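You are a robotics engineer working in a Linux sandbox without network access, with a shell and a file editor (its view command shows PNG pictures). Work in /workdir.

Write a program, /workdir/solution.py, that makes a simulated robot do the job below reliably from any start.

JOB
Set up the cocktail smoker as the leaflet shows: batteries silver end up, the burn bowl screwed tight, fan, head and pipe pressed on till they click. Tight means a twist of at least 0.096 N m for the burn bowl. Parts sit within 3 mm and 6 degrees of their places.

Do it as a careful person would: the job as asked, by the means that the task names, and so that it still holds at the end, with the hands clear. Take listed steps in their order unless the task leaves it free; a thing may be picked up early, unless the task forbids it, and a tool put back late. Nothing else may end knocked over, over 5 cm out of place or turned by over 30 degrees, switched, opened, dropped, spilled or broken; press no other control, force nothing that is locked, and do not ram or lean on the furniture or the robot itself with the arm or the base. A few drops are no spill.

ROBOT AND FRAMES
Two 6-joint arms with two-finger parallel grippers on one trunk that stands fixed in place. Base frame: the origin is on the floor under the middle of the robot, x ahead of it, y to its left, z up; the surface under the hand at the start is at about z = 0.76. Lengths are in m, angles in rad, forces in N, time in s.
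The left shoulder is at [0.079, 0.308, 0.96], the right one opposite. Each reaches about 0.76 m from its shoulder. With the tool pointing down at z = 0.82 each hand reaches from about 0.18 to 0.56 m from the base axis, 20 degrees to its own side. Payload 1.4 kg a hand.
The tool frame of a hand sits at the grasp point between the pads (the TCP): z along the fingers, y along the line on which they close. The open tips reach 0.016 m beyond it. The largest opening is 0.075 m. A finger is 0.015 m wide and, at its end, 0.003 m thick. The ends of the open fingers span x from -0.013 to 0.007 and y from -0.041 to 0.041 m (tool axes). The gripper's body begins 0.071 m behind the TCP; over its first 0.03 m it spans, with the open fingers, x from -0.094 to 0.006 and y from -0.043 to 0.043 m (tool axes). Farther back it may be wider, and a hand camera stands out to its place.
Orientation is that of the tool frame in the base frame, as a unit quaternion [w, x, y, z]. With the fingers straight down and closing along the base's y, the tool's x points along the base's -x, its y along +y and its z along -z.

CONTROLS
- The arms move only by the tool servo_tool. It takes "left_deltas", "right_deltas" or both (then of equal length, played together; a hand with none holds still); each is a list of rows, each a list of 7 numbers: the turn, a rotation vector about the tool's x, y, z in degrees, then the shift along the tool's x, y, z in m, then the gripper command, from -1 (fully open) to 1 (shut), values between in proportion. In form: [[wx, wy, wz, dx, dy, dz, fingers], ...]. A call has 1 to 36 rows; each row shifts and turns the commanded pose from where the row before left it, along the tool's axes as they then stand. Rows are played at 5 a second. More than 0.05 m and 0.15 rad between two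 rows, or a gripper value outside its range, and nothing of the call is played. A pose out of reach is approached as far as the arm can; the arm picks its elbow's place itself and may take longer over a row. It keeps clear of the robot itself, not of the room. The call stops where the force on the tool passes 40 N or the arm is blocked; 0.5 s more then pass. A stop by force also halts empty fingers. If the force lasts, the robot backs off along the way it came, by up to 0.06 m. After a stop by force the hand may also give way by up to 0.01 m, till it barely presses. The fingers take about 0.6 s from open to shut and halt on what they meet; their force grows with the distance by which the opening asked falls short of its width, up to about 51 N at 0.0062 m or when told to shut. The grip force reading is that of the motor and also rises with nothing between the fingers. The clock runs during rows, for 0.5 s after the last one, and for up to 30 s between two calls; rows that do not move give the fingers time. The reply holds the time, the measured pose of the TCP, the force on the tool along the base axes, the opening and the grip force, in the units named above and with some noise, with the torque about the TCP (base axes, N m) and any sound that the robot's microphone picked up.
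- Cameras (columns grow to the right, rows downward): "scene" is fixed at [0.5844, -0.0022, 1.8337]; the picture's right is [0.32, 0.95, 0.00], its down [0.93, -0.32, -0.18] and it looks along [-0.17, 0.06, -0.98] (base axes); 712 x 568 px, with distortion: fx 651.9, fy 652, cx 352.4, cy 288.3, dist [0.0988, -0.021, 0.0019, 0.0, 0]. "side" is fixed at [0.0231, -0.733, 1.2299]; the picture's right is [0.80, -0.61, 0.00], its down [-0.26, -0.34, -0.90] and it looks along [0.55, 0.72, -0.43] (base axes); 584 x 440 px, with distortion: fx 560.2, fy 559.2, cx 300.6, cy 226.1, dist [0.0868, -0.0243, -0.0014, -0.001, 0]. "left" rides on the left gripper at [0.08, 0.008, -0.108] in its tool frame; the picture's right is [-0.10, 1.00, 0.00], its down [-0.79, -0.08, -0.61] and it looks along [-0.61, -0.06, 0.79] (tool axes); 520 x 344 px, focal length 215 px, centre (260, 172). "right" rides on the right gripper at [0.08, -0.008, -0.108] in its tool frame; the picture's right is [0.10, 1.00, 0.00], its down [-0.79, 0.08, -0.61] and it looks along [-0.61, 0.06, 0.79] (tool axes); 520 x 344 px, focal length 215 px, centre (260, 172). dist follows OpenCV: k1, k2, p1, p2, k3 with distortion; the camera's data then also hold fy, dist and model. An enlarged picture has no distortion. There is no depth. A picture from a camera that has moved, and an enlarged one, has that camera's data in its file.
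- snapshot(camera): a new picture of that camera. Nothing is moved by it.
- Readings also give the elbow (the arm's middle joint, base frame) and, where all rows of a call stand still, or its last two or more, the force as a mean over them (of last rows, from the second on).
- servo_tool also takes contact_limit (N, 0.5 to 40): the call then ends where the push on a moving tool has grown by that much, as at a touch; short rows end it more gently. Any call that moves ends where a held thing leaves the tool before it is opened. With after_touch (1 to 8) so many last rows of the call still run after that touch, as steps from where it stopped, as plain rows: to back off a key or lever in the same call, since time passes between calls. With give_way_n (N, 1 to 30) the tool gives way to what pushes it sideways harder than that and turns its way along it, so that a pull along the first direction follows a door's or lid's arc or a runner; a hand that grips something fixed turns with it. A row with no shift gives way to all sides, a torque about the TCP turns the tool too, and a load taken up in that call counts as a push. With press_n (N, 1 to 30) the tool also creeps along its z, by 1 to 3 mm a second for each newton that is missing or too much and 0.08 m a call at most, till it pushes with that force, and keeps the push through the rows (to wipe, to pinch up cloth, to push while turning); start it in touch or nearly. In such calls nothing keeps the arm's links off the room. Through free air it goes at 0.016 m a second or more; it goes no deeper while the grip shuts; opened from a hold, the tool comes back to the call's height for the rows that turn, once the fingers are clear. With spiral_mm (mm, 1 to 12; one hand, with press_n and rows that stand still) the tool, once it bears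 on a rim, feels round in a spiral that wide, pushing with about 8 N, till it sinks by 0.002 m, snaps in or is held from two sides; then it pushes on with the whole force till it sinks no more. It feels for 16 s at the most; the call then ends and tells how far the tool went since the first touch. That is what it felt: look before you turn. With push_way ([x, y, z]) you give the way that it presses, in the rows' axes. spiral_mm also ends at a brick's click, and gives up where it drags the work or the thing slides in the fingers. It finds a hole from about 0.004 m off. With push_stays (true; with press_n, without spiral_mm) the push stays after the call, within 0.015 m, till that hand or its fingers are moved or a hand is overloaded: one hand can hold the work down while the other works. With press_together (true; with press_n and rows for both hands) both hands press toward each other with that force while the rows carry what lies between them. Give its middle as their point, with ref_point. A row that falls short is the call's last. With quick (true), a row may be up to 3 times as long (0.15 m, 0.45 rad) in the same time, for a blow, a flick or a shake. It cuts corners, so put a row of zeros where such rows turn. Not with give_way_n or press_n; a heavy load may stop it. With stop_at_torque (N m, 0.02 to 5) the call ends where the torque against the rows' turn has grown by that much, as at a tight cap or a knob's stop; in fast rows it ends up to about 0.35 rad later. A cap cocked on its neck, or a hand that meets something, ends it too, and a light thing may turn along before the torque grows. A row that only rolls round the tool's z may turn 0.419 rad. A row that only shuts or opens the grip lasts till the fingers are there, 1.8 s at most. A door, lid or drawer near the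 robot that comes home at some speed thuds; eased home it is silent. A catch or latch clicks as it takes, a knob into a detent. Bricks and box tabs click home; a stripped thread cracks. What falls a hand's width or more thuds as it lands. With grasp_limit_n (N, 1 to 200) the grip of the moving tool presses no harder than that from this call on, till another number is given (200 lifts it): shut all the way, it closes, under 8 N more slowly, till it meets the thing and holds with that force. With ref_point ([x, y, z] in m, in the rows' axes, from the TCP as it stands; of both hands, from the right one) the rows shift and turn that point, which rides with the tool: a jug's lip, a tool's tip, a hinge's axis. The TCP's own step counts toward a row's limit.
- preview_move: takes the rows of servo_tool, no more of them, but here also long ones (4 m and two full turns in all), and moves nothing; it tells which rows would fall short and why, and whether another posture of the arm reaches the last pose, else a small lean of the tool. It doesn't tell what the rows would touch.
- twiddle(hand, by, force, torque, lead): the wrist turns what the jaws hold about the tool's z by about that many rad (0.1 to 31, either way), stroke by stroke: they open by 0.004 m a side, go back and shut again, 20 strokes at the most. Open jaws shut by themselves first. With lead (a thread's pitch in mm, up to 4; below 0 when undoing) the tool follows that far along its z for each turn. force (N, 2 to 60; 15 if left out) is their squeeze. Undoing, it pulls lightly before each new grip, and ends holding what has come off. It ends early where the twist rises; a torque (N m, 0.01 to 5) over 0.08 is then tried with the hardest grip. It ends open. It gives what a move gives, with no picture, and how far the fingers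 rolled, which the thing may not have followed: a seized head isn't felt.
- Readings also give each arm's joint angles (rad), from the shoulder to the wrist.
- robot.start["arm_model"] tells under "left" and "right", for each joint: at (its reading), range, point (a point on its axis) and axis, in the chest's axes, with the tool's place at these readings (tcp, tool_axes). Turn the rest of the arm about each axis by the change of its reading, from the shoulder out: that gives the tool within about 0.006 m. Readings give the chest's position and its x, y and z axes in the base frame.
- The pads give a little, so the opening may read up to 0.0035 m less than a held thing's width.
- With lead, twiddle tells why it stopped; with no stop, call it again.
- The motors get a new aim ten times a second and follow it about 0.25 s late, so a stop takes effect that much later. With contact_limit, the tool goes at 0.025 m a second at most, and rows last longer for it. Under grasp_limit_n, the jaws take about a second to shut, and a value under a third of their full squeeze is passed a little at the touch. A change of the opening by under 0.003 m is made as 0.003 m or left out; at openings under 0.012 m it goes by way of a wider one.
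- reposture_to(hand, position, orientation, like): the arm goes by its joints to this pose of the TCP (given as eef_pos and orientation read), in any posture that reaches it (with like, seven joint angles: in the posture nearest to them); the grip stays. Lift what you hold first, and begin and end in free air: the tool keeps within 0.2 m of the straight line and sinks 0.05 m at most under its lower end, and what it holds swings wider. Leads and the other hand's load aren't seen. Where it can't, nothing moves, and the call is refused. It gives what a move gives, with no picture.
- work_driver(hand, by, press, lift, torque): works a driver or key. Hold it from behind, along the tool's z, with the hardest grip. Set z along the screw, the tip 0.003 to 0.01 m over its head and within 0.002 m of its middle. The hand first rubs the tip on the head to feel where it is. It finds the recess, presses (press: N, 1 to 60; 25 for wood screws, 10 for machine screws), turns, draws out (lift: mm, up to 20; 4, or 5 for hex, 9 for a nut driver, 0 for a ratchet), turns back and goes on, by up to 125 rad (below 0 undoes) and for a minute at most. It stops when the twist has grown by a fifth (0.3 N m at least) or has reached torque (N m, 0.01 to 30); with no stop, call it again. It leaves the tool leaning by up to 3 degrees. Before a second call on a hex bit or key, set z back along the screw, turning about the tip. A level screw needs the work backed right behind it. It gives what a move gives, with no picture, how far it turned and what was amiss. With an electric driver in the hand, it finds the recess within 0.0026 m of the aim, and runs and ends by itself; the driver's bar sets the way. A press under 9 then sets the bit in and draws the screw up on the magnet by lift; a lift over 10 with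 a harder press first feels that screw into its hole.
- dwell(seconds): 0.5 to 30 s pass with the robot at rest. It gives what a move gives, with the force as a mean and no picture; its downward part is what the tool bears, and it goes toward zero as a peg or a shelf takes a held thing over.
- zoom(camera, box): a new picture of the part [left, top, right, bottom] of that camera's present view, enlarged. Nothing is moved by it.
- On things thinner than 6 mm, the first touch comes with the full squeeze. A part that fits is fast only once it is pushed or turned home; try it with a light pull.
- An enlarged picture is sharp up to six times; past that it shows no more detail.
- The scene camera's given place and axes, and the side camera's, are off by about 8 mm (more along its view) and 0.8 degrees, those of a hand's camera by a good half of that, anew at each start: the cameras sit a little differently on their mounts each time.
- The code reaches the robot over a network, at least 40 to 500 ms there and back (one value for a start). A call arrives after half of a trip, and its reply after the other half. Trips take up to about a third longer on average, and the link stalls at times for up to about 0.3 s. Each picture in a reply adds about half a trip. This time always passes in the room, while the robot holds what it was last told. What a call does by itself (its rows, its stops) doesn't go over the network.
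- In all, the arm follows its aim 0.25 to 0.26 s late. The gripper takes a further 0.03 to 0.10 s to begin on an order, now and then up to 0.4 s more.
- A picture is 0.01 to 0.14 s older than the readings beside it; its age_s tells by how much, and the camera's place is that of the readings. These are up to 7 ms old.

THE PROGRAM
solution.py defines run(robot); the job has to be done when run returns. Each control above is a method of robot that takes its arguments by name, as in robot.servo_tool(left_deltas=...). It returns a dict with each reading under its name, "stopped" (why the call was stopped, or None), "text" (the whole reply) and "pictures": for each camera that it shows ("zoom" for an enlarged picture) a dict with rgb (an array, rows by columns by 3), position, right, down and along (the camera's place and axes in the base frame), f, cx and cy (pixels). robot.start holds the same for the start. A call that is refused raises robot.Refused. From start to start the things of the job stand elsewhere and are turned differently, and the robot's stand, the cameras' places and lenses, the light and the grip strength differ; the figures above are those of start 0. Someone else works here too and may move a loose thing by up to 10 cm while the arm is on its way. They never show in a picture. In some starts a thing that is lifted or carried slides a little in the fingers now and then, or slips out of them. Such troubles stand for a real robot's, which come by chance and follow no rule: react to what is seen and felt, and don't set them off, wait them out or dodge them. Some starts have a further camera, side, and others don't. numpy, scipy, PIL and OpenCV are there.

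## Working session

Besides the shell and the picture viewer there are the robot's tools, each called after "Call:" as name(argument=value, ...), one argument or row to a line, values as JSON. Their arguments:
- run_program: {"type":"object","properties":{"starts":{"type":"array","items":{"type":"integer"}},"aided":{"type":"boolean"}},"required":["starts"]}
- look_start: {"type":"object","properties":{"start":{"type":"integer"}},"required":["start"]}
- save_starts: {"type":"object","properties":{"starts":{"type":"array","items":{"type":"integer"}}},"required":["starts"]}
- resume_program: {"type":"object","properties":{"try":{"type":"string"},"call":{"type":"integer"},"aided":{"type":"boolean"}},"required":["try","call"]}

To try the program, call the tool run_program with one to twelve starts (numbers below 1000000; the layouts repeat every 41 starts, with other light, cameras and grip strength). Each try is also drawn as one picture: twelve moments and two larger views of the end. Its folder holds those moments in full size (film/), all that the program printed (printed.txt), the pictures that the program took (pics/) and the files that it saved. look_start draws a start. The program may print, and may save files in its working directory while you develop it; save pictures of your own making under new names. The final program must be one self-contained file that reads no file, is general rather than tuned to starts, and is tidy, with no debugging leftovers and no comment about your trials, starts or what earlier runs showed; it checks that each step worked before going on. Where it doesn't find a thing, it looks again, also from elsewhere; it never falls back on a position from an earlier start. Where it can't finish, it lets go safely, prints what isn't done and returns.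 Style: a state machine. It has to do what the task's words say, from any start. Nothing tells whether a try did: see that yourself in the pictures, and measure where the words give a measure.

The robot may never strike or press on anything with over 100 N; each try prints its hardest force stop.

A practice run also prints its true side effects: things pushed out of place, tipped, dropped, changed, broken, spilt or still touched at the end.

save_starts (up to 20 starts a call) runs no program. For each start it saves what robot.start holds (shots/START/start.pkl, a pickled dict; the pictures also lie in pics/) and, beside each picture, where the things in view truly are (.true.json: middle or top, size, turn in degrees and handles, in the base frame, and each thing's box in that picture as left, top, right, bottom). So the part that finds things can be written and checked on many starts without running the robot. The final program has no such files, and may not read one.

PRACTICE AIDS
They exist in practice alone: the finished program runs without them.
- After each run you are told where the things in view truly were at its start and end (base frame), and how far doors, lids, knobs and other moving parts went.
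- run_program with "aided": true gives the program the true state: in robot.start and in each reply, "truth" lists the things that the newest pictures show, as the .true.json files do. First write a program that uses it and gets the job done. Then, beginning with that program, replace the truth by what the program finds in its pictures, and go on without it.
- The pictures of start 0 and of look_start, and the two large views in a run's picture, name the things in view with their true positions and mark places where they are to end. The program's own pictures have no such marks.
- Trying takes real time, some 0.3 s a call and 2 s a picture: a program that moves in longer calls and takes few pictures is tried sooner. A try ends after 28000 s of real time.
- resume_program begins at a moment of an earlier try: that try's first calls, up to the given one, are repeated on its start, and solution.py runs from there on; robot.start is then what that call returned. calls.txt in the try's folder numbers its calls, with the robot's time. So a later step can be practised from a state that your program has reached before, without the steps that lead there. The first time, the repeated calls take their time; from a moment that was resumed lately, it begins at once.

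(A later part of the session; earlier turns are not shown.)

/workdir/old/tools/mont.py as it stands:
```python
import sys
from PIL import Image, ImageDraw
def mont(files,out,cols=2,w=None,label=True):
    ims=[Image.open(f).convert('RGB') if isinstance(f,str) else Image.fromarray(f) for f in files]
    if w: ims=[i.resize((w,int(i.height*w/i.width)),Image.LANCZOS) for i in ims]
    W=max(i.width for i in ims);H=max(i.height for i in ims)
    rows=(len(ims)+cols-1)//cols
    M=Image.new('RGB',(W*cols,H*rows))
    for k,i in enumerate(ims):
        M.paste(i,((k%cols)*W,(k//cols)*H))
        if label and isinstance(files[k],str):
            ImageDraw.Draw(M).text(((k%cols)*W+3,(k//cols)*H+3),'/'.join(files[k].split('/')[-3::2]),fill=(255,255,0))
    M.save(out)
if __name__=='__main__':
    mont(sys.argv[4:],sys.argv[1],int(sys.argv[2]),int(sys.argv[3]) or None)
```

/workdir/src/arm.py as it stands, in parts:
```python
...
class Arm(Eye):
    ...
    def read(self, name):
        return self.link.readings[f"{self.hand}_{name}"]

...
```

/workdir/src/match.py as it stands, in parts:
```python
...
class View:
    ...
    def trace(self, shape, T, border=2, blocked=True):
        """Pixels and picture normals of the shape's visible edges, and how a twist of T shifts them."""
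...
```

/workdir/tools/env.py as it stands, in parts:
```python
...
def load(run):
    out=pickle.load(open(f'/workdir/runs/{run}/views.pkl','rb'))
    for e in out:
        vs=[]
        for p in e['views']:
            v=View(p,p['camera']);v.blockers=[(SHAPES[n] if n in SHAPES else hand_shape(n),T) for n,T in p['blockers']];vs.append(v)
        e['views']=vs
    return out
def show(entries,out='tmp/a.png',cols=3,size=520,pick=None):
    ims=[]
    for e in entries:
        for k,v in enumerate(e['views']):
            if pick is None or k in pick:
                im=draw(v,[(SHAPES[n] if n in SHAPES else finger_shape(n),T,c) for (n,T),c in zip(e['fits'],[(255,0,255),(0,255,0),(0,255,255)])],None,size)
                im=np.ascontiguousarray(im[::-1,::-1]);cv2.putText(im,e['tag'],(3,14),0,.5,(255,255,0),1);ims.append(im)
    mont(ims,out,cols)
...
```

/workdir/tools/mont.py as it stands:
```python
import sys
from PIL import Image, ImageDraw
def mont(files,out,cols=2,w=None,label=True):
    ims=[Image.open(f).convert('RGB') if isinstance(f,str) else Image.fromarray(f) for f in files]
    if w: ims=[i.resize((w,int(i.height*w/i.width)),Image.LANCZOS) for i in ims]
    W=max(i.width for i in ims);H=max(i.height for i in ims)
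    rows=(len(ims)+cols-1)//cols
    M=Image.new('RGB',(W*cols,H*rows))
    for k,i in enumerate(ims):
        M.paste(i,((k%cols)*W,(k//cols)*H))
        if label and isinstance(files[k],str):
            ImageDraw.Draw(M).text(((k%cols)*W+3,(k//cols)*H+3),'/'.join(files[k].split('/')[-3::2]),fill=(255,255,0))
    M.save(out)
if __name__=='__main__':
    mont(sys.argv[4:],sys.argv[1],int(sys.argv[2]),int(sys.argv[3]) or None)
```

View /workdir/runs/029_start9/film.png

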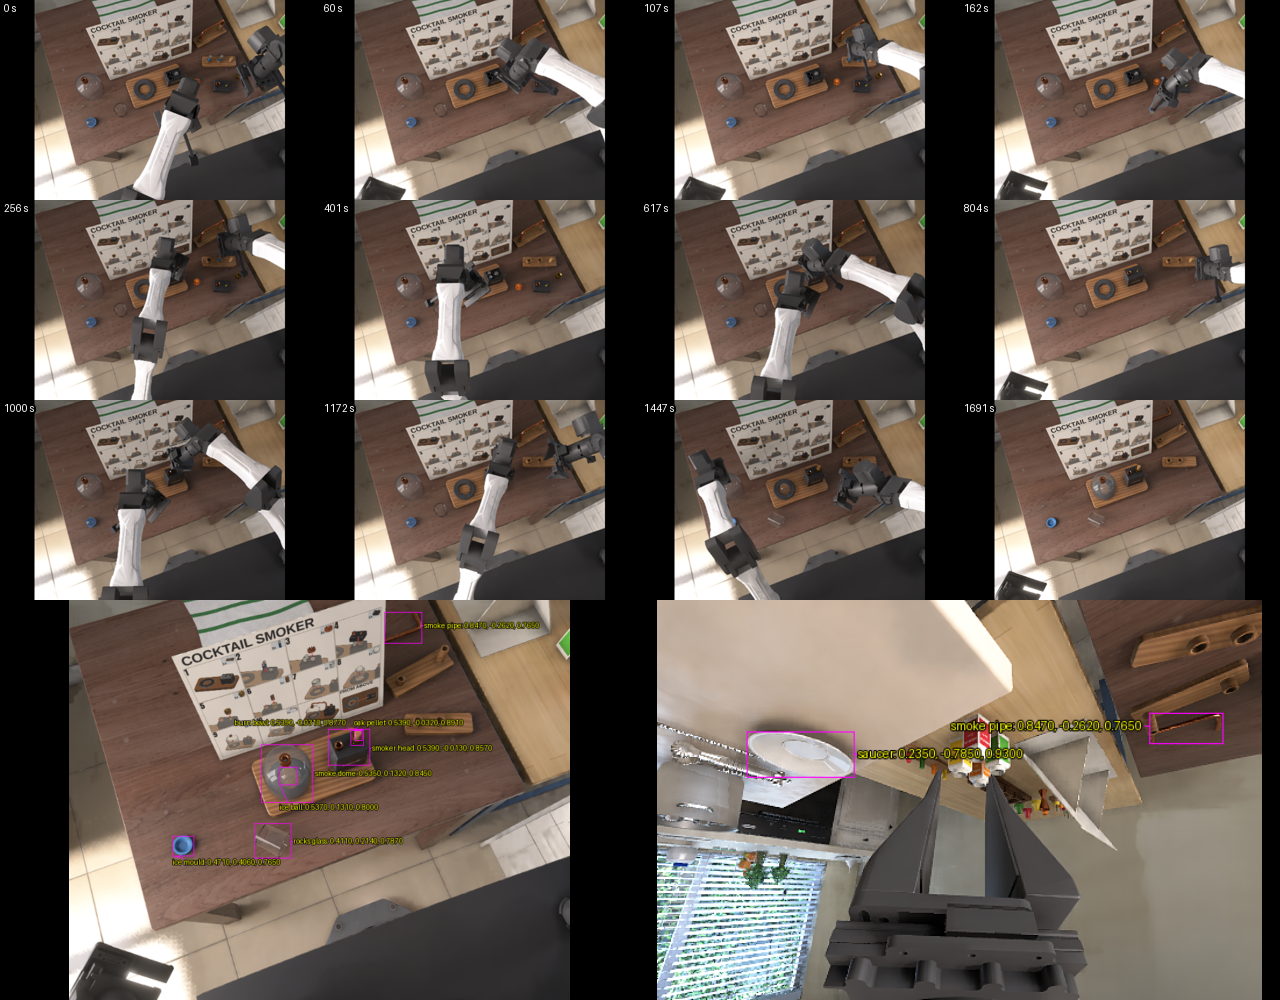

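```bash
cd /workdir && grep -A3 "DROP" runs/029_start9/log.txt | grep "DROP\|spot" | cut -c1-200; awk '/== carry \[.head/{n++} n==2' runs/029_start9/log.txt | head -48 | cut -c1-200; grep "^56[0-9]\|^55[5-9]" runs/029_start9/trace.txt | cut -c1-250; grep -A12 "== approach \['dome" runs/029_start9/log.txt | grep "locate\|spot"
```

```text
  DROP first battery [ 553.17 -221.42  856.81]
  DROP second battery [ 544.19 -268.27  846.16]
  DROP fan [ 475.33 -125.8   848.2 ]
  DROP head [ 415.53 -224.06  822.41]
  DROP bowl [ 432.84 -318.96  811.33]
  DROP pellet [ 516.58 -317.9   836.61]
  DROP glass [466.56 257.88 802.82]
  DROP ice [471.51 402.65 818.7 ]
  DROP dome [572.98 350.41 817.41]
  DROP pipe [ 656.91 -286.24  846.52]
== carry ['head'] t 571.6 real 738 call 360
== align ['head'] t 582.7 real 756 call 362
  set board [535.61  62.51 760.9 ] -90.7
  locate head 0.65 238 moved [0.0 0.1 -0.7 deg | 1.3 0.5 -0.7 mm] goal [-0.8 -0.4 -0.5 deg | 0.4 -0.8 26.8 mm] 2
  settle True [-0.35  0.12  1.72]
  locate head 0.66 253 moved [-0.4 0.2 0.9 deg | 1.1 0.1 -0.5 mm] goal [-0.1 0.2 1.1 deg | 1.0 -0.3 14.2 mm] 2
  settle True [-2.13  0.4  -2.93]
  locate head 0.66 241 moved [-0.2 0.0 0.3 deg | -0.6 0.0 -0.1 mm] goal [-0.5 -0.3 0.6 deg | -0.9 -2.1 10.0 mm] 2
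  settle True [2.02 0.26 2.9 ]
  locate head 0.67 244 moved [0.4 0.2 -0.2 deg | 0.3 0.5 0.4 mm] goal [0.7 0.3 -0.2 deg | 0.0 2.5 16.3 mm] 2
  settle False [1.91 2.01 3.11]
  locate head 0.64 251 moved [0.4 0.1 0.0 deg | -3.0 -1.8 -0.9 mm] goal [0.2 0.1 -0.2 deg | -0.7 -0.1 23.8 mm] 2
== insert ['head'] t 622.7 real 868 call 404
    play [0.4 0.1 -0.2 deg | -0.2 -1.6 4.5 mm] F [0.17 0.48 0.75] M [-0.02, 0.0, -0.07] w 16.7
  locate head 0.64 257 moved [-0.0 0.4 1.8 deg | 0.5 1.7 0.2 mm] goal [0.4 0.5 1.6 deg | 0.3 0.1 4.7 mm] 2
== press ['head'] t 629.0 real 888 call 413
    play [-1.3 -0.6 -0.1 deg | 4.9 -5.8 5.0 mm] F [0.39 1.14 1.26] M [0.04, 0.0, 0.0] w 16.7
    play [-1.3 -0.4 0.1 deg | 4.4 -6.2 3.4 mm] F [-2.22 -1.12  3.97] M [0.0, -0.1, -0.01] w 16.7
    play [-1.6 -0.4 0.1 deg | 4.3 -6.6 1.9 mm] F [-1.38  0.23  9.11] M [0.04, -0.11, -0.03] w 16.7
    play [-1.5 -0.4 0.1 deg | 4.2 -7.3 0.1 mm] F [-1.83  1.05 15.77] M [-0.16, 0.01, -0.1] w 16.7
    play [-1.8 -0.5 0.2 deg | 4.1 -8.7 -1.8 mm] F [-2.76 -1.   18.3 ] M [-0.02, 0.02, -0.06] w 16.7
    play [-2.3 -0.7 0.3 deg | 5.1 -11.5 -5.3 mm] F [-3.44 -1.36 22.87] M [0.0, 0.06, -0.07] w 16.7
    play [0.3 0.6 -0.1 deg | 0.9 2.1 5.7 mm] F [-5.7 -3.2 -1.4] M [0.03, 0.01, -0.05] w 16.7
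    play [0.2 0.0 0.0 deg | -0.1 0.6 9.4 mm] F [-3.4 -2.5 -2. ] M [0.07, 0.0, 0.03] w 16.7
== release ['head'] t 649.2 real 929 call 421
  grip (26,) 25.7 0.0
== check ['head'] t 652.4 real 935 call 423
  grip (75.0,) 74.5 0.0
  locate head 0.41 286 moved [-2.7 0.7 -6.7 deg | 0.0 2.8 1.6 mm] goal [-2.7 0.7 -6.7 deg | 0.0 2.8 1.6 mm] 2
  locate head 0.49 303 moved [-9.2 -4.5 -4.2 deg | 3.2 -0.0 -1.5 mm] goal [-9.2 -4.5 -4.2 deg | 3.2 -0.0 4.5 mm] 2
== approach ['head'] t 654.0 real 947 call 434
  plan ('left', '5.4', '(-36 34)', '(-21 40)') None
  locate head 0.79 161 moved [1.7 4.3 7.1 deg | -1.6 6.1 1.5 mm] 1
  locate head 0.73 158 moved [1.4 5.2 0.7 deg | -2.2 0.3 0.1 mm] 1
== grasp ['head'] t 672.3 real 964 call 439
  settle True [ 1.81  1.87 -0.27]
  grip (0, 60) 16.6 57.2
555 insert right 11 part [-0.2 -0.4 131.2 deg | -0.5 -0.1 3.3 mm] lag [ 2. 23. 17. -1.  2. -5.] way [ 1  1  1 -1  1 -1] sag [-1. -7. -1. -5. -0. -1.] F [1.4, 0.5, 6.0] M [-0.09, 0.09, -0.02] w 26.3
556 thread right 18 part [-0.2 0.0 80.2 deg | 1.8 -0.5 4.0 mm] lag [  7.  29. -20.  20.   1.  14.] way [ 1  1 -1  1  1  1] sag [-1. -7. -1. -5. -0. -1.] F [-0.9, -2.3, 0.4] M [-0.03, -0.05, 0.03] w 26.3
565 screw right 3 part  lag [  1.  -6.  22. -18.   1.  -1.] way [0 0 0 0 0 0] sag [-2. -6. -0.  3.  0. -2.] F [-3.4, -2.6, -1.5] M [0.0, -0.02, 0.02] w 37.3
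566 recentre right 3 part  lag [  1. -10.  30. -22.   1.  -3.] way [0 0 0 0 0 0] sag [-2. -6. -0.  3.  0. -2.] F [1.3, 1.2, 0.2] M [0.02, 0.04, 0.01] w 45.2
567 recentre right 6 part  lag [ 1. 10. -4.  4.  1. -1.] way [ 0  1 -1  1  0  0] sag [-2. -6. -0.  3.  0. -2.] F [-3.5, -2.7, -2.0] M [-0.01, -0.02, 0.02] w 45.2
568 recentre right 18 part  lag [ -3. -16.   9.  -7.  -4. -11.] way [-1 -1  1 -1 -1 -1] sag [-2. -6. -0.  3.  0. -2.] F [0.4, 1.2, -0.5] M [-0.06, 0.0, -0.06] w 45.2
  locate dome 0.88 95 moved [0.8 -0.1 1.4 deg | 2.5 7.1 -0.5 mm] 1
  locate dome 0.83 102 moved [0.6 0.4 -0.0 deg | -2.1 0.6 -0.0 mm] 1
  locate dome 0.88 93 moved [-0.2 0.5 0.0 deg | 1.2 2.0 -2.6 mm] 1
  locate dome 0.19 98 moved [-0.0 0.2 0.3 deg | -2.3 0.7 -3.6 mm] 1
  spot Search(span=1, step=1, grain=3, least=0.45) 0.69 133 [522.54 296.54 758.87] -0
  locate dome 0.88 92 moved [0.2 1.1 0.0 deg | -0.3 2.5 -3.0 mm] 1
  locate dome 0.82 103 moved [1.1 0.3 0.6 deg | -0.1 4.2 0.3 mm] 1
  locate dome 0.71 200 moved [0.4 -0.4 0.2 deg | -0.4 1.9 -0.4 mm] goal [-0.0 0.6 70.9 deg | -0.8 -4.7 76.0 mm] 2
  locate dome 0.74 216 moved [-0.2 0.6 -0.0 deg | -1.4 -2.7 0.3 mm] goal [-0.6 0.2 70.9 deg | 3.8 -0.9 15.9 mm] 2
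```

```bash
cd /workdir && cat > tmp/p1.py <<'E'
exec(open('/workdir/tools/env.py').read())
L=load('029_start9')
es=[e for e in L if e['tag']=='head check'][:3]+[e for e in L if e['tag']=='pellet align'][:1]+[e for e in L if e['tag']=='pellet check']+[e for e in L if e['tag']=='dome approach'][2:5]
show(es,cols=3,size=500)
E
python tmp/p1.py
```

```text
(no output)
```

View /workdir/tmp/a.png

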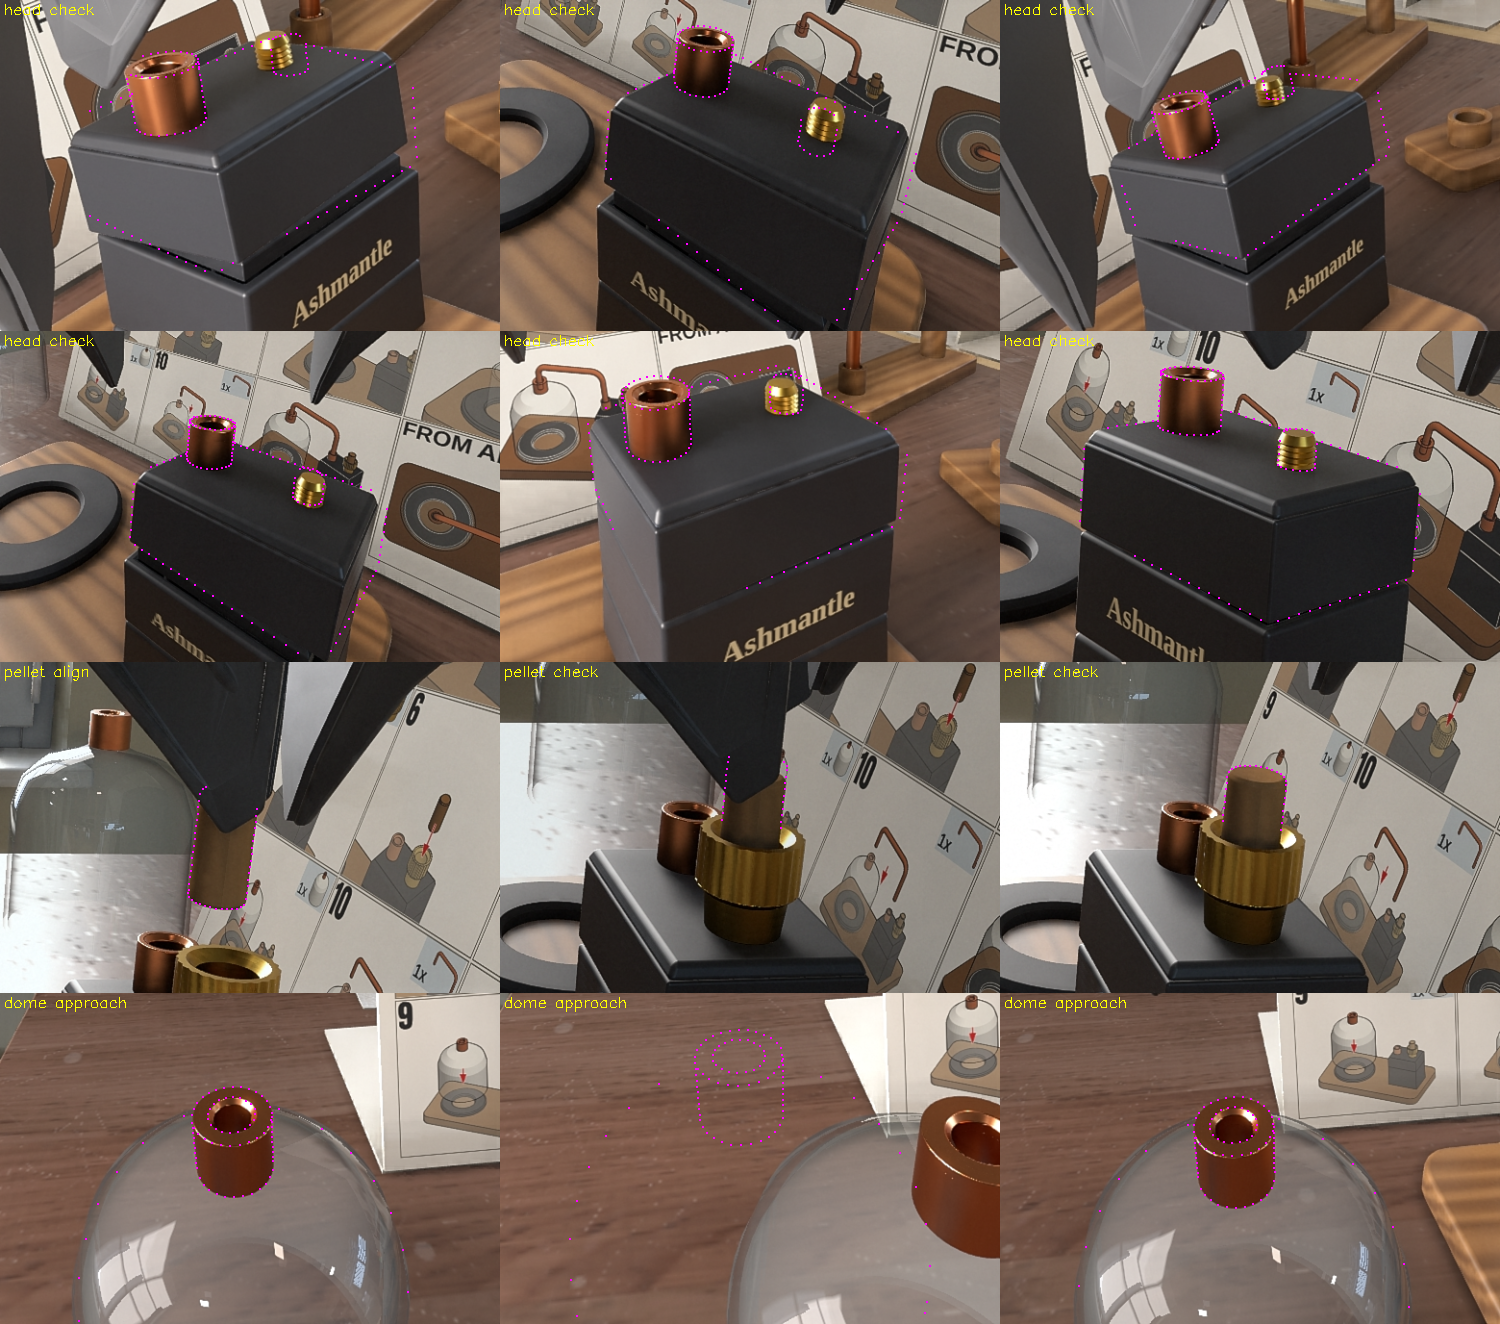

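```bash
cd /workdir && awk '$1>=355 && $1<=421' runs/029_start9/trace.txt | sed -e 's/ M \[.*//' | cut -c1-230; echo; grep -B1 -A0 "settle" runs/02[269]*/log.txt | grep settle | awk -F'[][]' '{print $2}' | python -c "
import sys,numpy as np
a=np.array([[float(x) for x in l.split()] for l in sys.stdin]);print(len(a),np.percentile(np.hypot(a[:,0],a[:,1]),[50,75,90,95,99]),np.percentile(abs(a[:,2]),[50,75,90,95,99]))"
```

```text
355 grasp right 6 part  lag [-3. 14. -1. -0. -8. -4.] way [ 1  1  1 -1 -1  1] sag [ 0. -4.  0.  1.  3. -2.] F [0.4, 0.1, 1.4]
356 grasp right 6 part  lag [ 4. 15.  6. -8. -4.  0.] way [ 1  1  1 -1 -1  1] sag [-6. -1. -6.  3. -1. -7.] F [0.4, 0.1, 1.5]
357 grasp right 6 part  lag [-2.  8.  7. -2. -8. -5.] way [ 1  1  1 -1 -1  1] sag [-4.  0. -3. -1.  0. -5.] F [-0.1, -0.5, 0.5]
358 grasp right 5 part  lag [ -4.   6.  10.  -6.  -4. -10.] way [-1  1  1 -1 -1 -1] sag [-5. -2. -1.  0. -1. -7.] F [0.2, 1.1, 0.5]
359 grasp right 3 part  lag [-4.  6. 11. -8. -4. -4.] way [-1  1  1 -1 -1 -1] sag [-5. -2. -1.  0. -1. -7.] F [-0.8, 0.0, 1.2]
360 grasp right 8 part [-0.1 -0.3 -16.4 deg | 210.6 -111.6 -46.7 mm] lag [ -4. -13. -13.   4.  -5.  -9.] way [-1 -1 -1  1 -1 -1] sag [-5. -2. -1.  0. -1. -7.] F [-1.0, 0.2, -2.3]
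361 carry left 18 part  lag [  5.   5.  -9.  -1.  -3. -10.] way [ 1  1 -1 -1 -1 -1] sag [ 2. -5. -4.  6. -2. -3.] F [-1.9, 1.8, -0.4]
362 carry right 21 part [-0.9 -0.5 -0.0 deg | 1.8 0.6 27.5 mm] lag [  4.  -9.  33. -41.   8.   0.] way [ 1  1 -1 -1  1  1] sag [-5. -2. -1.  0. -1. -7.] F [-3.2, -2.4, -0.5]
371 align right 5 part [-0.9 -0.5 0.2 deg | 1.6 -2.5 10.4 mm] lag [  1. -25.  16. -24.  -3.  -8.] way [ 1 -1  1 -1 -1 -1] sag [-5. -2. -1.  0. -1. -7.] F [2.6, 2.6, -1.0]
372 align right 6 part [-0.8 -0.3 0.1 deg | 2.9 -1.6 6.4 mm] lag [ 5.  4. -2. -4. -1. -9.] way [ 1  1  1 -1 -1 -1] sag [-5. -2. -1.  0. -1. -7.] F [1.1, 1.8, 0.1]
373 align right 6 part [0.1 0.1 -0.1 deg | 2.5 0.5 15.9 mm] lag [ 9. 14. -6. -5.  1. -7.] way [ 1  1  1 -1 -1 -1] sag [-1. -9. -8.  0.  4. -4.] F [1.5, 0.1, 0.1]
374 align right 6 part [0.3 -0.0 0.1 deg | -0.1 -0.4 14.7 mm] lag [  6.  19. -12.  -1.  -2.  -5.] way [ 1  1  1 -1 -1 -1] sag [  3.  -2. -12.  -1.   6.  -3.] F [0.7, 0.2, 0.0]
380 align right 6 part [0.1 0.0 0.2 deg | -1.4 1.1 14.2 mm] lag [  6.   9.   5. -10.   2.  -3.] way [ 1  1  1 -1 -1 -1] sag [  2.   0. -14.   1.   5.  -2.] F [-0.6, -0.3, -0.4]
381 align right 6 part [0.1 -0.0 0.0 deg | -2.1 -0.1 13.2 mm] lag [ 3.  8.  5. -9. -2. -7.] way [ 1  1  1 -1 -1 -1] sag [ 2. -2. -9. -3.  6. -0.] F [1.6, 0.2, 1.2]
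382 align right 6 part [-0.3 -0.3 0.3 deg | -0.4 -2.1 10.1 mm] lag [ 1.  6. -2. -9. -1. -4.] way [ 1  1  1 -1 -1 -1] sag [-0. -4. -5. -4.  4. -2.] F [-2.5, -0.5, -0.2]
388 align right 6 part [0.2 0.3 -0.2 deg | 0.2 1.3 11.8 mm] lag [ 5.  8. -9.  4. -0. -6.] way [ 1  1  1 -1 -1 -1] sag [-3. -7. -7. -5.  4.  0.] F [1.1, -0.5, -0.4]
389 align right 6 part [0.2 0.1 -0.1 deg | -0.2 1.4 14.4 mm] lag [ 4.  8. -1. -3. -2. -5.] way [ 1  1  1 -1 -1 -1] sag [ -2.  -6. -10.   0.   5.  -1.] F [0.2, -0.6, 1.3]
390 align right 6 part [0.3 0.1 0.0 deg | -0.3 2.0 15.9 mm] lag [ 5.  8.  6. -6. -2. -3.] way [ 1  1  1 -1 -1 -1] sag [-1. -6. -9.  1.  4. -1.] F [-0.1, -0.3, 0.0]
396 align right 6 part [-0.3 -0.1 -0.1 deg | 1.8 -1.9 11.0 mm] lag [  5.  13. -11.  -1.  -2.  -5.] way [ 1  1  1 -1 -1 -1] sag [-1. -6. -3. -1.  4.  1.] F [-2.5, -1.2, 0.2]
397 align right 6 part [0.2 0.1 -0.1 deg | -0.2 0.2 16.2 mm] lag [ 4. 15. -0. -8. -3. -6.] way [ 1  1  1 -1 -1 -1] sag [ -0.  -3. -12.   2.   4.  -0.] F [1.2, 0.8, 0.5]
398 align right 6 part [0.3 0.1 -0.1 deg | -2.0 1.9 16.1 mm] lag [  3.   8.  17. -15.  -6.  -8.] way [ 1  1  1 -1 -1 -1] sag [-0. -1. -9. -1.  3. -1.] F [0.0, -0.6, 0.0]
399 align right 5 part [-0.2 -0.1 -0.2 deg | 2.3 1.7 24.6 mm] lag [ -0. -25.  -0.  -4.  -0.  -3.] way [-1 -1 -1  1 -1 -1] sag [-1. -6. -3. -1.  4.  1.] F [0.4, 0.1, -2.1]
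405 insert right 14 part [0.4 0.1 -0.2 deg | -0.2 -1.6 4.5 mm] lag [-1.  3. -0.  9. -3. -4.] way [-1 -1 -1  1 -1 -1] sag [-1. -6. -3. -1.  4.  1.] F [-0.2, 0.7, 0.6]
414 press right 6 part [-1.3 -0.6 -0.1 deg | 4.9 -5.8 5.0 mm] lag [-2. 14.  7.  4.  1. -5.] way [-1 -1 -1  1 -1 -1] sag [-1. -6. -3. -1.  4.  1.] F [-0.2, 0.8, 0.5]
415 press right 6 part [-1.3 -0.4 0.1 deg | 4.4 -6.2 3.4 mm] lag [-2. 42. 15. 43.  3. -4.] way [-1 -1 -1  1 -1 -1] sag [-1. -6. -3. -1.  4.  1.] F [-2.7, -0.4, 4.5]
416 press right 6 part [-1.6 -0.4 0.1 deg | 4.3 -6.6 1.9 mm] lag [-2. 65. 42. 64.  2. -4.] way [-1 -1 -1  1 -1 -1] sag [-1. -6. -3. -1.  4.  1.] F [-1.4, 0.3, 9.0]
417 press right 6 part [-1.5 -0.4 0.1 deg | 4.2 -7.3 0.1 mm] lag [-3. 96. 53. 99. -0. -5.] way [-1 -1 -1  1 -1 -1] sag [-1. -6. -3. -1.  4.  1.] F [-2.3, 0.2, 16.0]
418 press right 6 part [-1.8 -0.5 0.2 deg | 4.1 -8.7 -1.8 mm] lag [ -4. 123.  72. 123.  -1.  -5.] way [-1 -1 -1  1 -1 -1] sag [-1. -6. -3. -1.  4.  1.] F [-2.3, -1.0, 19.5]
419 press right 6 part [-2.3 -0.7 0.3 deg | 5.1 -11.5 -5.3 mm] lag [ -4. 151.  86. 147.   0.  -5.] way [-1 -1 -1  1 -1 -1] sag [-1. -6. -3. -1.  4.  1.] F [-3.5, -1.5, 23.0]
420 press right 8 part [0.3 0.6 -0.1 deg | 0.9 2.1 5.7 mm] lag [  1.  -5.   6. -17.   6.  -3.] way [-1 -1 -1  1 -1 -1] sag [-1. -6. -3. -1.  4.  1.] F [-5.7, -3.2, -1.4]
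421 press right 5 part [0.2 0.0 0.0 deg | -0.1 0.6 9.4 mm] lag [  4.  11. -10.   3.   8.  -3.] way [ 1  1 -1  1  1 -1] sag [-1. -6. -3. -1.  4.  1.] F [-3.4, -2.5, -2.0]

187 [0.89375612 1.42392326 1.97537823 2.30082059 2.83203411] [1.05   1.775  2.882  3.267  4.5954]
```

```bash
cd /workdir && cat > tmp/s1.py <<'E'
import re,glob,numpy as np
np.set_printoptions(precision=2,suppress=True,linewidth=200)
FR=np.array([5,14,6.5,4,5.5,4.5])
def vec(s): return np.array([float(x) for x in re.findall(r'-?[\d.]+',s)])
for f in sorted(glob.glob('runs/02[2369]*/trace.txt')):
    seqs={'left':[],'right':[]};cur=None
    for l in open(f):
        w=l.split()
        if w[1]!='align': cur=None;continue
        if w[3]!='6': continue
        m=re.search(r'part \[(.*?)\] lag \[(.*?)\] way \[(.*?)\] sag \[(.*?)\]',l)
        if not m: continue
        p,lag,way,sag=map(vec,m.groups())
        if way[1]<0: continue
        if cur is None: cur=[];seqs[w[2]].append(cur)
        cur.append(lag-way*FR)
    for h,S in seqs.items():
        S=[np.array(s) for s in S if len(s)>=3]
        if not S: continue
        D=np.vstack([(s-s.mean(0))*np.sqrt(len(s)/(len(s)-1)) for s in S]);d1=np.vstack([np.diff(s,axis=0) for s in S])
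        print(f[5:15],h,len(D),'sd',D.std(0),'diff sd/1.41',d1.std(0)/1.414,'mean',np.mean([s.mean(0) for s in S],0),'sd of means',np.std([s.mean(0) for s in S],0),'c23 %.2f c34 %.2f c24 %.2f'%tuple(np.corrcoef(D.T)[[1,2,1],[2,3,3]]))
E
python tmp/s1.py
```

```text
022_start3 left 29 sd [1.99 2.27 5.79 4.37 2.88 1.98] diff sd/1.41 [1.46 1.63 5.38 3.52 3.03 1.87] mean [  6.52   0.02 -12.78  -6.41   5.83  -0.27] sd of means [1.34 3.72 2.97 6.89 1.7  0.61] c23 -0.16 c34 -0.55 c24 -0.32
022_start3 right 32 sd [1.83 4.14 7.07 5.25 2.12 1.83] diff sd/1.41 [1.62 3.05 6.06 5.12 2.41 1.7 ] mean [-0.1  -2.62 -7.72  2.13 -0.2  -1.74] sd of means [0.73 2.68 2.6  3.92 1.59 1.51] c23 -0.68 c34 -0.91 c24 0.55
023_start4 left 27 sd [1.22 1.89 5.23 3.34 1.69 2.45] diff sd/1.41 [1.11 1.93 5.52 3.72 1.82 2.44] mean [  2.29 -21.64  10.78 -11.84  -3.93   6.15] sd of means [1.33 2.93 2.19 2.65 1.59 0.29] c23 -0.30 c34 -0.83 c24 0.37
023_start4 right 17 sd [0.64 2.75 6.12 5.73 2.13 1.61] diff sd/1.41 [0.61 2.13 5.42 5.03 2.48 1.63] mean [ -0.83  -1.67 -10.52   3.88  -0.73  -0.56] sd of means [1.12 2.59 3.64 3.78 1.19 0.43] c23 -0.62 c34 -0.88 c24 0.46
026_start6 left 22 sd [1.55 2.14 6.47 4.47 2.94 2.36] diff sd/1.41 [1.71 2.22 4.74 3.46 2.82 2.34] mean [ 0.19 -2.16 -9.86 -6.85  2.98  3.43] sd of means [2.02 3.37 2.22 6.61 0.83 1.14] c23 -0.39 c34 -0.92 c24 0.37
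026_start6 right 22 sd [1.02 3.47 8.84 6.15 1.91 1.19] diff sd/1.41 [1.07 3.25 7.12 4.98 2.   1.22] mean [ 0.12 -4.   -6.37  2.2   0.1  -0.9 ] sd of means [1.98 3.22 8.44 6.7  1.18 1.57] c23 -0.82 c34 -0.97 c24 0.79
026_start7 left 29 sd [2.1  3.51 7.27 5.2  2.95 3.01] diff sd/1.41 [1.95 2.9  6.99 5.23 3.07 3.37] mean [  4.08  -7.94   9.93 -18.57  -2.14  -5.9 ] sd of means [3.36 3.49 8.09 9.9  7.12 4.21] c23 -0.66 c34 -0.91 c24 0.47
026_start7 right 37 sd [2.1  3.81 7.08 5.43 3.61 2.13] diff sd/1.41 [1.73 2.75 6.85 5.37 3.18 2.34] mean [ 0.76 -3.64 -8.51  0.25 -1.02 -1.23] sd of means [1.15 1.09 4.82 2.74 0.91 2.27] c23 -0.28 c34 -0.93 c24 0.21
026_start8 left 24 sd [1.87 3.67 4.7  3.24 2.64 2.55] diff sd/1.41 [1.84 2.81 4.56 2.73 2.36 2.46] mean [ -0.59 -25.43   5.1  -12.65   4.4    0.08] sd of means [0.53 2.25 4.45 6.96 4.39 2.27] c23 0.01 c34 -0.75 c24 -0.34
026_start8 right 52 sd [1.67 4.28 7.15 4.84 2.23 2.15] diff sd/1.41 [1.36 2.78 6.6  4.38 2.12 1.91] mean [-0.91 -5.33 -5.59  1.62 -0.23 -1.22] sd of means [1.63 2.18 3.33 1.77 2.37 2.02] c23 -0.67 c34 -0.80 c24 0.49
029_start9 left 21 sd [0.88 3.93 6.81 6.01 1.74 1.55] diff sd/1.41 [0.78 3.7  5.89 5.75 1.76 1.6 ] mean [  2.56  -0.78 -16.06  -1.46  -2.31  -3.85] sd of means [3.4  3.93 4.28 6.04 2.3  2.77] c23 -0.60 c34 -0.87 c24 0.33
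029_start9 right 30 sd [1.81 4.44 9.44 6.07 2.13 1.7 ] diff sd/1.41 [1.37 3.26 7.42 4.6  1.8  1.53] mean [-0.44 -4.46 -5.86  0.84  2.04 -0.65] sd of means [0.24 1.39 2.82 4.8  1.14 1.05] c23 -0.61 c34 -0.93 c24 0.54
```

```bash
cd /workdir && ls -la exp; grep -l "dither\|back" exp/*.py; tail -n 40 runs/01[3-7]*/solution.py | grep -v "^$" | tail -n 120 | cut -c1-220
```

```text
total 48
drwxr-xr-x  2 agent agent 4096 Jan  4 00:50 .
drwxr-xr-x 11 agent agent 4096 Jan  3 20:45 ..
-rw-r--r--  1 agent agent 7488 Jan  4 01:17 dev.py
-rw-r--r--  1 agent agent  983 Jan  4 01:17 drop.py
-rw-r--r--  1 agent agent 1714 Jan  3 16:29 e20.py
-rw-r--r--  1 agent agent  433 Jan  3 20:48 e21.py
-rw-r--r--  1 agent agent 1407 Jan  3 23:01 e30.py
-rw-r--r--  1 agent agent 1365 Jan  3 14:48 e4.py
-rw-r--r--  1 agent agent 1073 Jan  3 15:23 e5.py
-rw-r--r--  1 agent agent  857 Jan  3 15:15 e6.py
-rw-r--r--  1 agent agent   28 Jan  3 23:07 only.py
exp/dev.py
        def f(**k):
            s.calls+=1
            return getattr(s.robot,n)(**k)
        return f
def plain(x,j):
    if isinstance(x,Arm): return ('@arm',x.hand)
    if isinstance(x,tuple) and hasattr(x,'_fields'): return ('@nt',type(x).__name__,[plain(v,j) for v in x])
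    return x
def unplain(x,j):
    if isinstance(x,tuple) and len(x) and isinstance(x[0],str):
        if x[0]=='@arm': return j.arms[x[1]]
        if x[0]=='@nt': return globals()[x[1]](*[unplain(v,j) for v in x[2]])
    return x
def checkpoint(j,n):
    start={k:v for k,v in j.link.robot.start.items() if k!='pictures'}
    start['pictures']={c:{k:(v.shape if k=='rgb' else v) for k,v in p.items()} for c,p in j.link.robot.start['pictures'].items()}
    pickle.dump(dict(state=n,calls=j.link.robot.calls,start=start,readings={k:v for k,v in j.link.readings.items() if k!='pictures'},
      arms={h:{k:v for k,v in a.__dict__.items() if k!='link'} for h,a in j.arms.items()},places=j.places,scene=j.sight.scene.mount,
      job={k:plain(v,j) for k,v in j.__dict__.items() if k not in('link','arms','room','sight','places')}),open('ck_%d.pkl'%j.link.robot.calls,'wb'))
def resumed(robot):
    import base64,zlib
    c=pickle.loads(zlib.decompress(base64.b64decode(RESUME)))
    for p in c['start']['pictures'].values(): p['rgb']=np.zeros(p['rgb'],np.uint8)
    robot.start,robot.calls=c['start'],c['calls']
    j=Job(robot);j.link.readings=c['readings']
    for h,a in j.arms.items(): a.__dict__.update(c['arms'][h])
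    j.places.update(c['places']);j.sight.scene.mount=c['scene']
    j.__dict__.update({k:unplain(v,j) for k,v in c['job'].items()})
    return j,State[c['state'].upper()]
def main(robot):
    if RESUME:
        j,state=resumed(robot);j.run(state)
    else: _run(robot)
def run(robot):
    try: main(Proxy(robot))
    except Exception: say(traceback.format_exc());raise
    finally:
        save()
        if J: say('end',*(n+fmt(untwist(inv(J.places['board'])@T)) for n,T in J.places.items() if n in PARTS and n not in J.todo),'board',J.places.get('board',np.eye(4))[:3,3]*1e3,sep='\n  ')
==> runs/016_start2/solution.py <==
            s.calls+=1
            return getattr(s.robot,n)(**k)
        return f
def plain(x,j):
    if isinstance(x,Arm): return ('@arm',x.hand)
    if isinstance(x,tuple) and hasattr(x,'_fields'): return ('@nt',type(x).__name__,[plain(v,j) for v in x])
    return x
def unplain(x,j):
    if isinstance(x,tuple) and len(x) and isinstance(x[0],str):
        if x[0]=='@arm': return j.arms[x[1]]
        if x[0]=='@nt': return globals()[x[1]](*[unplain(v,j) for v in x[2]])
    return x
def checkpoint(j,n):
    start={k:v for k,v in j.link.robot.start.items() if k!='pictures'}
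    start['pictures']={c:{k:(v.shape if k=='rgb' else v) for k,v in p.items()} for c,p in j.link.robot.start['pictures'].items()}
    pickle.dump(dict(state=n,calls=j.link.robot.calls,start=start,readings={k:v for k,v in j.link.readings.items() if k!='pictures'},
      arms={h:{k:v for k,v in a.__dict__.items() if k!='link'} for h,a in j.arms.items()},places=j.places,scene=j.sight.scene.mount,
      job={k:plain(v,j) for k,v in j.__dict__.items() if k not in('link','arms','room','sight','places')}),open('ck_%d.pkl'%j.link.robot.calls,'wb'))
def resumed(robot):
    import base64,zlib
    c=pickle.loads(zlib.decompress(base64.b64decode(RESUME)))
    for p in c['start']['pictures'].values(): p['rgb']=np.zeros(p['rgb'],np.uint8)
    robot.start,robot.calls=c['start'],c['calls']
    j=Job(robot);j.link.readings=c['readings']
    for h,a in j.arms.items(): a.__dict__.update(c['arms'][h])
    j.places.update(c['places']);j.sight.scene.mount=c['scene']
    for a in j.arms.values(): a.bare=getattr(a,'bare',a.sag)
    j.__dict__.update({k:unplain(v,j) for k,v in c['job'].items()})
    return j,State[c['state'].upper()]
def main(robot):
    if RESUME:
        j,state=resumed(robot);j.run(state)
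    else: _run(robot)
def run(robot):
    try: main(Proxy(robot))
    except Exception: say(traceback.format_exc());raise
    finally:
        save()
        if J: say('end',*(n+fmt(untwist(inv(J.places['board'])@T)) for n,T in J.places.items() if n in PARTS and n not in J.todo),'board',J.places.get('board',np.eye(4))[:3,3]*1e3,sep='\n  ')
RESUME='eJzNWnlcE0kW5gjHKDp4DN4aBhRmVExCgOCohcLQKgPerjvCMCFpSGIgmENAUQSvQeIdL7zwGnVUvBDwWAtvR/AEVFRUQAVEDm8Ula3uTkKABOKu+/tt/5HurnpV9ep771W/98Fc2uptg0zIa7bKWWkhk3PluEppweNKpTHkXSyWqfxyyB6pXEUIWcnkkshInK8KUNLkeLRcNSXPzMRE
==> runs/017_start2/solution.py <==
    try: main(Proxy(robot))
    except Exception: say(traceback.format_exc());raise
    finally:
        save()
        if J: say('end',*(n+fmt(untwist(inv(J.places['board'])@T)) for n,T in J.places.items() if n in PARTS and n not in J.todo),'board',J.places.get('board',np.eye(4))[:3,3]*1e3,sep='\n  ')
RESUME='eJzNWndcU8napgRkXWQRXXsBQcFVkYQAYa86KMpREexedwUxkANJDARTBBRBsC0SexQF7P2qrAURyzooKhZsFBWxIKiIiOBix/LNKQkBEoj7eX+/e/7IOWfmnZl3nrecdx6Yz1gb42RAXvOUDgoTqYwrw5XoHiTBI9A9iCsSSZU+bEOySyJTElKtpDJxeDjOU/oqGDI8UqacWmBkYCD7
def bowl_truth(j):
    r=j.link.robot.zoom(camera='left',box=[100.,60.,420.,280.])
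    t=[x for x in r.get('truth',[]) if x['name']=='burn bowl']
    return t and (t[0]['centre'],t[0]['yaw'],t[0].get('tilt'))
def twist_of(arm,aim):
    q=arm.joints;Jm=jacobian(arm.hand,q)
    tau=(ik(arm.hand,arm.command)+arm.offsets-q-arm.sag-arm.way*FRICTION)*STIFFNESS
    w=np.linalg.solve(Jm.T,tau);lever=(J.goal[:3,3]-arm.tool[:3,3])
    return w[:3],w[3:]-np.cross(lever,w[:3])
def screw(self):
    global STATE,J,LOUD
    STATE,J,LOUD='screw',self,()
    arm=self.arm
    T0=self.tool_for(self.goal@shift(0,0,3));axis=self.goal[:3,3]
    at_=lambda a:ik(arm.hand,turned(T0,rz(a),axis))
    say([(d,round(arm.slack(at_(np.radians(d))),2)) for d in range(-70,71,10)])
    lo,hi=np.radians(-40),np.radians(40);at=0
    arm.load=None
    say('truth',bowl_truth(self))
    for k,sq in enumerate(SQ):
        if k: arm.grip(0,sq)
        marks=np.linspace(at,lo,3)
        for a,b in zip(marks,marks[1:]):
            arm.follow([at_(x) for x in np.linspace(a,b,12)],.8,force=2)
            f,m=twist_of(arm,0)
            say(k,sq,'F',arm.read('force'),'M',arm.read('moment'),'own',f,m,'w %.1f'%arm.width,arm.read('grip_force'),(arm.tool[:3,3]-fk(arm.hand,at_(b))[:3,3])*1e3)
        arm.grip(35)
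        say('truth',bowl_truth(self))
        arm.follow([at_(x) for x in np.linspace(lo,hi,20)],1.5);at=hi
    arm.glide(moved(arm.tool,.04*UP))
    return State.DONE
SQ=[35]+[12]*9
Job.screw=screw
```

```bash
cd /workdir && cat exp/e4.py exp/e5.py exp/e6.py | cut -c1-200; cat src/kin.py
```

```text
def run(robot):
    L=Link(robot);A={h:Arm(L,h) for h in SIDE};out={}
    for h,a in A.items():
        p=np.array([.16,.5*SIDE[h],1.08]);a.follow(np.linspace(a.joints,ik(h,pose(tool_axes(bearing(h,p),.3),p)),10))
    sc=robot.start['pictures']['scene'];H,W=sc['rgb'].shape[:2];pics=[]
    for i in range(3):
        for j in range(3):
            r=robot.zoom(camera='scene',box=[W*i/3-(4 if i else 0),H*j/3-(3 if j else 0),W*(i+1)/3+(4 if i<2 else 0),H*(j+1)/3+(3 if j<2 else 0)]);pics.append((r['pictures']['zoom'],r.get('truth')))
    pickle.dump((pics,sc,robot.start['truth']),open('data.pkl','wb'))
    rng=np.random.default_rng(0);a=A['right'];h='right'
    P=np.array([.53,-.06,.98]);T0=pose(tool_axes(.3,.75),P)
    a.follow(np.linspace(a.joints,ik(h,T0),20))
    play=a.play
    def logged(aims,**k):
        r=play(aims,**k);say('   ',np.round((a.tool[:3,3]-T[:3,3])*1e3,2),np.round((a.joints-ik(h,T))*1e3,1));return r
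    a.play=logged
    for k in range(5):
        T=moved(T0,rng.normal(size=3)*.002);say('settle');a.settle(T)
        if k%2: T=moved(T,-.02*UP);say('down');a.glide(T,.15);T=T0;say('up');a.glide(T,.5)
    T=pose(tool_axes(bearing(h,np.array([.4,-.25,0])),.3),[.4,-.25,.93]);a.glide(T);T0=T
    for k in range(3):
        T=moved(T0,rng.normal(size=3)*.002);say('settle');a.settle(T)
    T=moved(T,-.03*UP);say('down');a.glide(T,.25)
def run(robot):
    L=Link(robot);h='right';a=Arm(L,h);rng=np.random.default_rng(1)
    P=np.array([.53,-.06,.96]);T0=pose(tool_axes(.45,.65),P);q0=ik(h,T0)
    a.follow(np.linspace(a.joints,q0,20))
    FR=np.array([4.5,13,7.5,5,6.5,4.5])*1e-3*[1,1,-1,1,1,1]
    def rep(tag,amps,n=7):
        say(tag);E=[]
        for k in range(n):
            T=moved(T0,rng.normal(size=3)*.0015);q=ik(h,T)
            a.play([q+FR*p for p in amps]);E.append(np.r_[(a.joints-q)*1e3,(a.tool[:3,3]-T[:3,3])*1e3]);say('   ',np.round(E[-1],1))
        say('  sd',np.round(np.std(E,0),1))
    alt=lambda amps,k:[*np.repeat(np.array(amps)*(-1)**np.arange(len(amps)),k),0]
    rep('2 rows 1.6..0.5',alt(np.linspace(1.6,.5,8),2))
    rep('1 row 2.5..0.5',alt(np.linspace(2.5,.5,16),1))
    rep('2 rows 2.2..0.4',alt(np.linspace(2.2,.4,14),2))
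    rep('1 row 4..0.5',alt(np.linspace(4,.5,24),1))
    say('amp')
    for amp in (.5,1,1.5,2,3):
        r=[]
        for sg in (1,-1):
            a.play([q0+FR*amp*sg]*3);r.append(a.joints)
        say(amp,np.round((2*FR*amp-(r[0]-r[1]))/2*1e3,1))
def run(robot):
    t0=time.time()
    L=Link(robot);A={h:Arm(L,h) for h in SIDE};room=Room(A);S=Sight(L,room)
    for a in A.values(): room.park(a)
    found=S.survey(View(S.tiled('scene',3),S.scene),list(SEARCHES),[r for h in HOLDERS.values() for r in h])
    say(found,time.time()-t0)
    tp=true_poses(robot.start.get('truth'))
    for h in ('right','left'):
        say(S.calibrate(A[h]),time.time()-t0);room.park(A[h])
    for a in A.values(): say(a.hand,np.degrees(a.offsets),fmt(untwist(a.given_mount@inv(a.mount))))
    for a,q,c in S.sightings: say('   res',a.hand,fmt(untwist(inv(fk(a.hand,q+a.offsets)@a.mount)@room.places['board']@c)))
    for n,T in tp.items():
        if n in room.places: say(n,(room.places[n][:3,3]-T[:3,3])*1e3,round(np.degrees(wrap(yaw_of(room.places[n])-yaw_of(T))),1) if n in('board','head','pipe') else '')
    save()


# ---------------------------------------------------------------- kinematics

FLIP = np.diag([-1.0, 1.0, -1.0])
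UPPER, FORE, FORE_BEND = 0.264, np.hypot(0.245, 0.06), np.arctan2(0.06, 0.245)
WRIST, HAND = 0.074, np.array([0.044, 0.0, 0.1663])
Q_MIN = np.array([-2.583, -1.536, FORE_BEND, -1.536, 0.035, -2.059])
Q_MAX = np.array([3.019, 2.059, 3.054, 1.536, 3.107, 2.059])


def shoulder(hand):
    return np.array([0.06, 0.3 * SIDE[hand], 0.96])


def bearing(hand, point):
    d = point - shoulder(hand)
    return np.arctan2(d[1], d[0])


def chain(hand, q):
    """Tool pose, and the point and axis of each joint, at joint angles q."""
    s = SIDE[hand]
    R1 = rz(-s * q[0])
    p2 = shoulder(hand) + R1 @ [0.02, 0, 0]
    R2 = R1 @ ry(q[1])
    p3 = p2 + R2 @ [0, 0, UPPER]
    R3 = R2 @ ry(q[2] - np.pi / 2)
    p4 = p3 + R3 @ [0.245, 0, 0.06]
    R4 = R3 @ ry(q[3] - np.pi / 2)
    p5 = p4 + R4 @ [0, 0, -WRIST]
    R5 = R4 @ rx(s * (q[4] - np.pi / 2))
    R = R5 @ rz(s * q[5]) @ FLIP
    points = np.array([shoulder(hand), p2, p3, p4, p5, p5])
    axes = np.array([-s * UP, R1[:, 1], R1[:, 1], R1[:, 1], s * R4[:, 0], s * R5[:, 2]])
    return pose(R, p5 + R @ HAND), points, axes


def fk(hand, q):
    return chain(hand, q)[0]


def jacobian(hand, q):
    T, points, axes = chain(hand, q)
    return np.vstack([np.cross(axes, T[:3, 3] - points).T, axes.T])


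def ik(hand, T):
    """Elbow-up joint angles for a tool pose, or for an array of them; out of reach the elbow is left straight."""
    s, R = SIDE[hand], T[..., :3, :3]
    x, y, z = (T[..., :3, 3] - R @ HAND - shoulder(hand)).T
    swing, M = np.arctan2(y, x), (R @ FLIP).T
    ahead, aside = np.cos(swing) * M[:, 0] + np.sin(swing) * M[:, 1], np.cos(swing) * M[:, 1] - np.sin(swing) * M[:, 0]
    pitch, roll = np.arctan2(ahead[2], M[2, 2]), np.arctan2(aside[0], aside[1])
    lean = -np.arcsin(np.clip(aside[2], -1, 1))
    r, z = np.hypot(x, y) - 0.02 + WRIST * np.sin(pitch), z + WRIST * np.cos(pitch)
    bend = np.arccos(np.clip((r * r + z * z - UPPER ** 2 - FORE ** 2) / (2 * UPPER * FORE), -1, 1))
    q2 = np.arctan2(r, z) - np.arctan2(FORE * np.sin(bend), UPPER + FORE * np.cos(bend))
    q3 = bend + FORE_BEND
    return np.array([-s * swing, q2, q3, pitch + np.pi - q2 - q3, np.pi / 2 + s * lean, s * roll]).T


def tool_axes(heading, tilt):
    """Fingers down, leaning forward by tilt in the direction heading, closing level across it."""
    return rz(heading) @ ry(-tilt) @ FLIP
```

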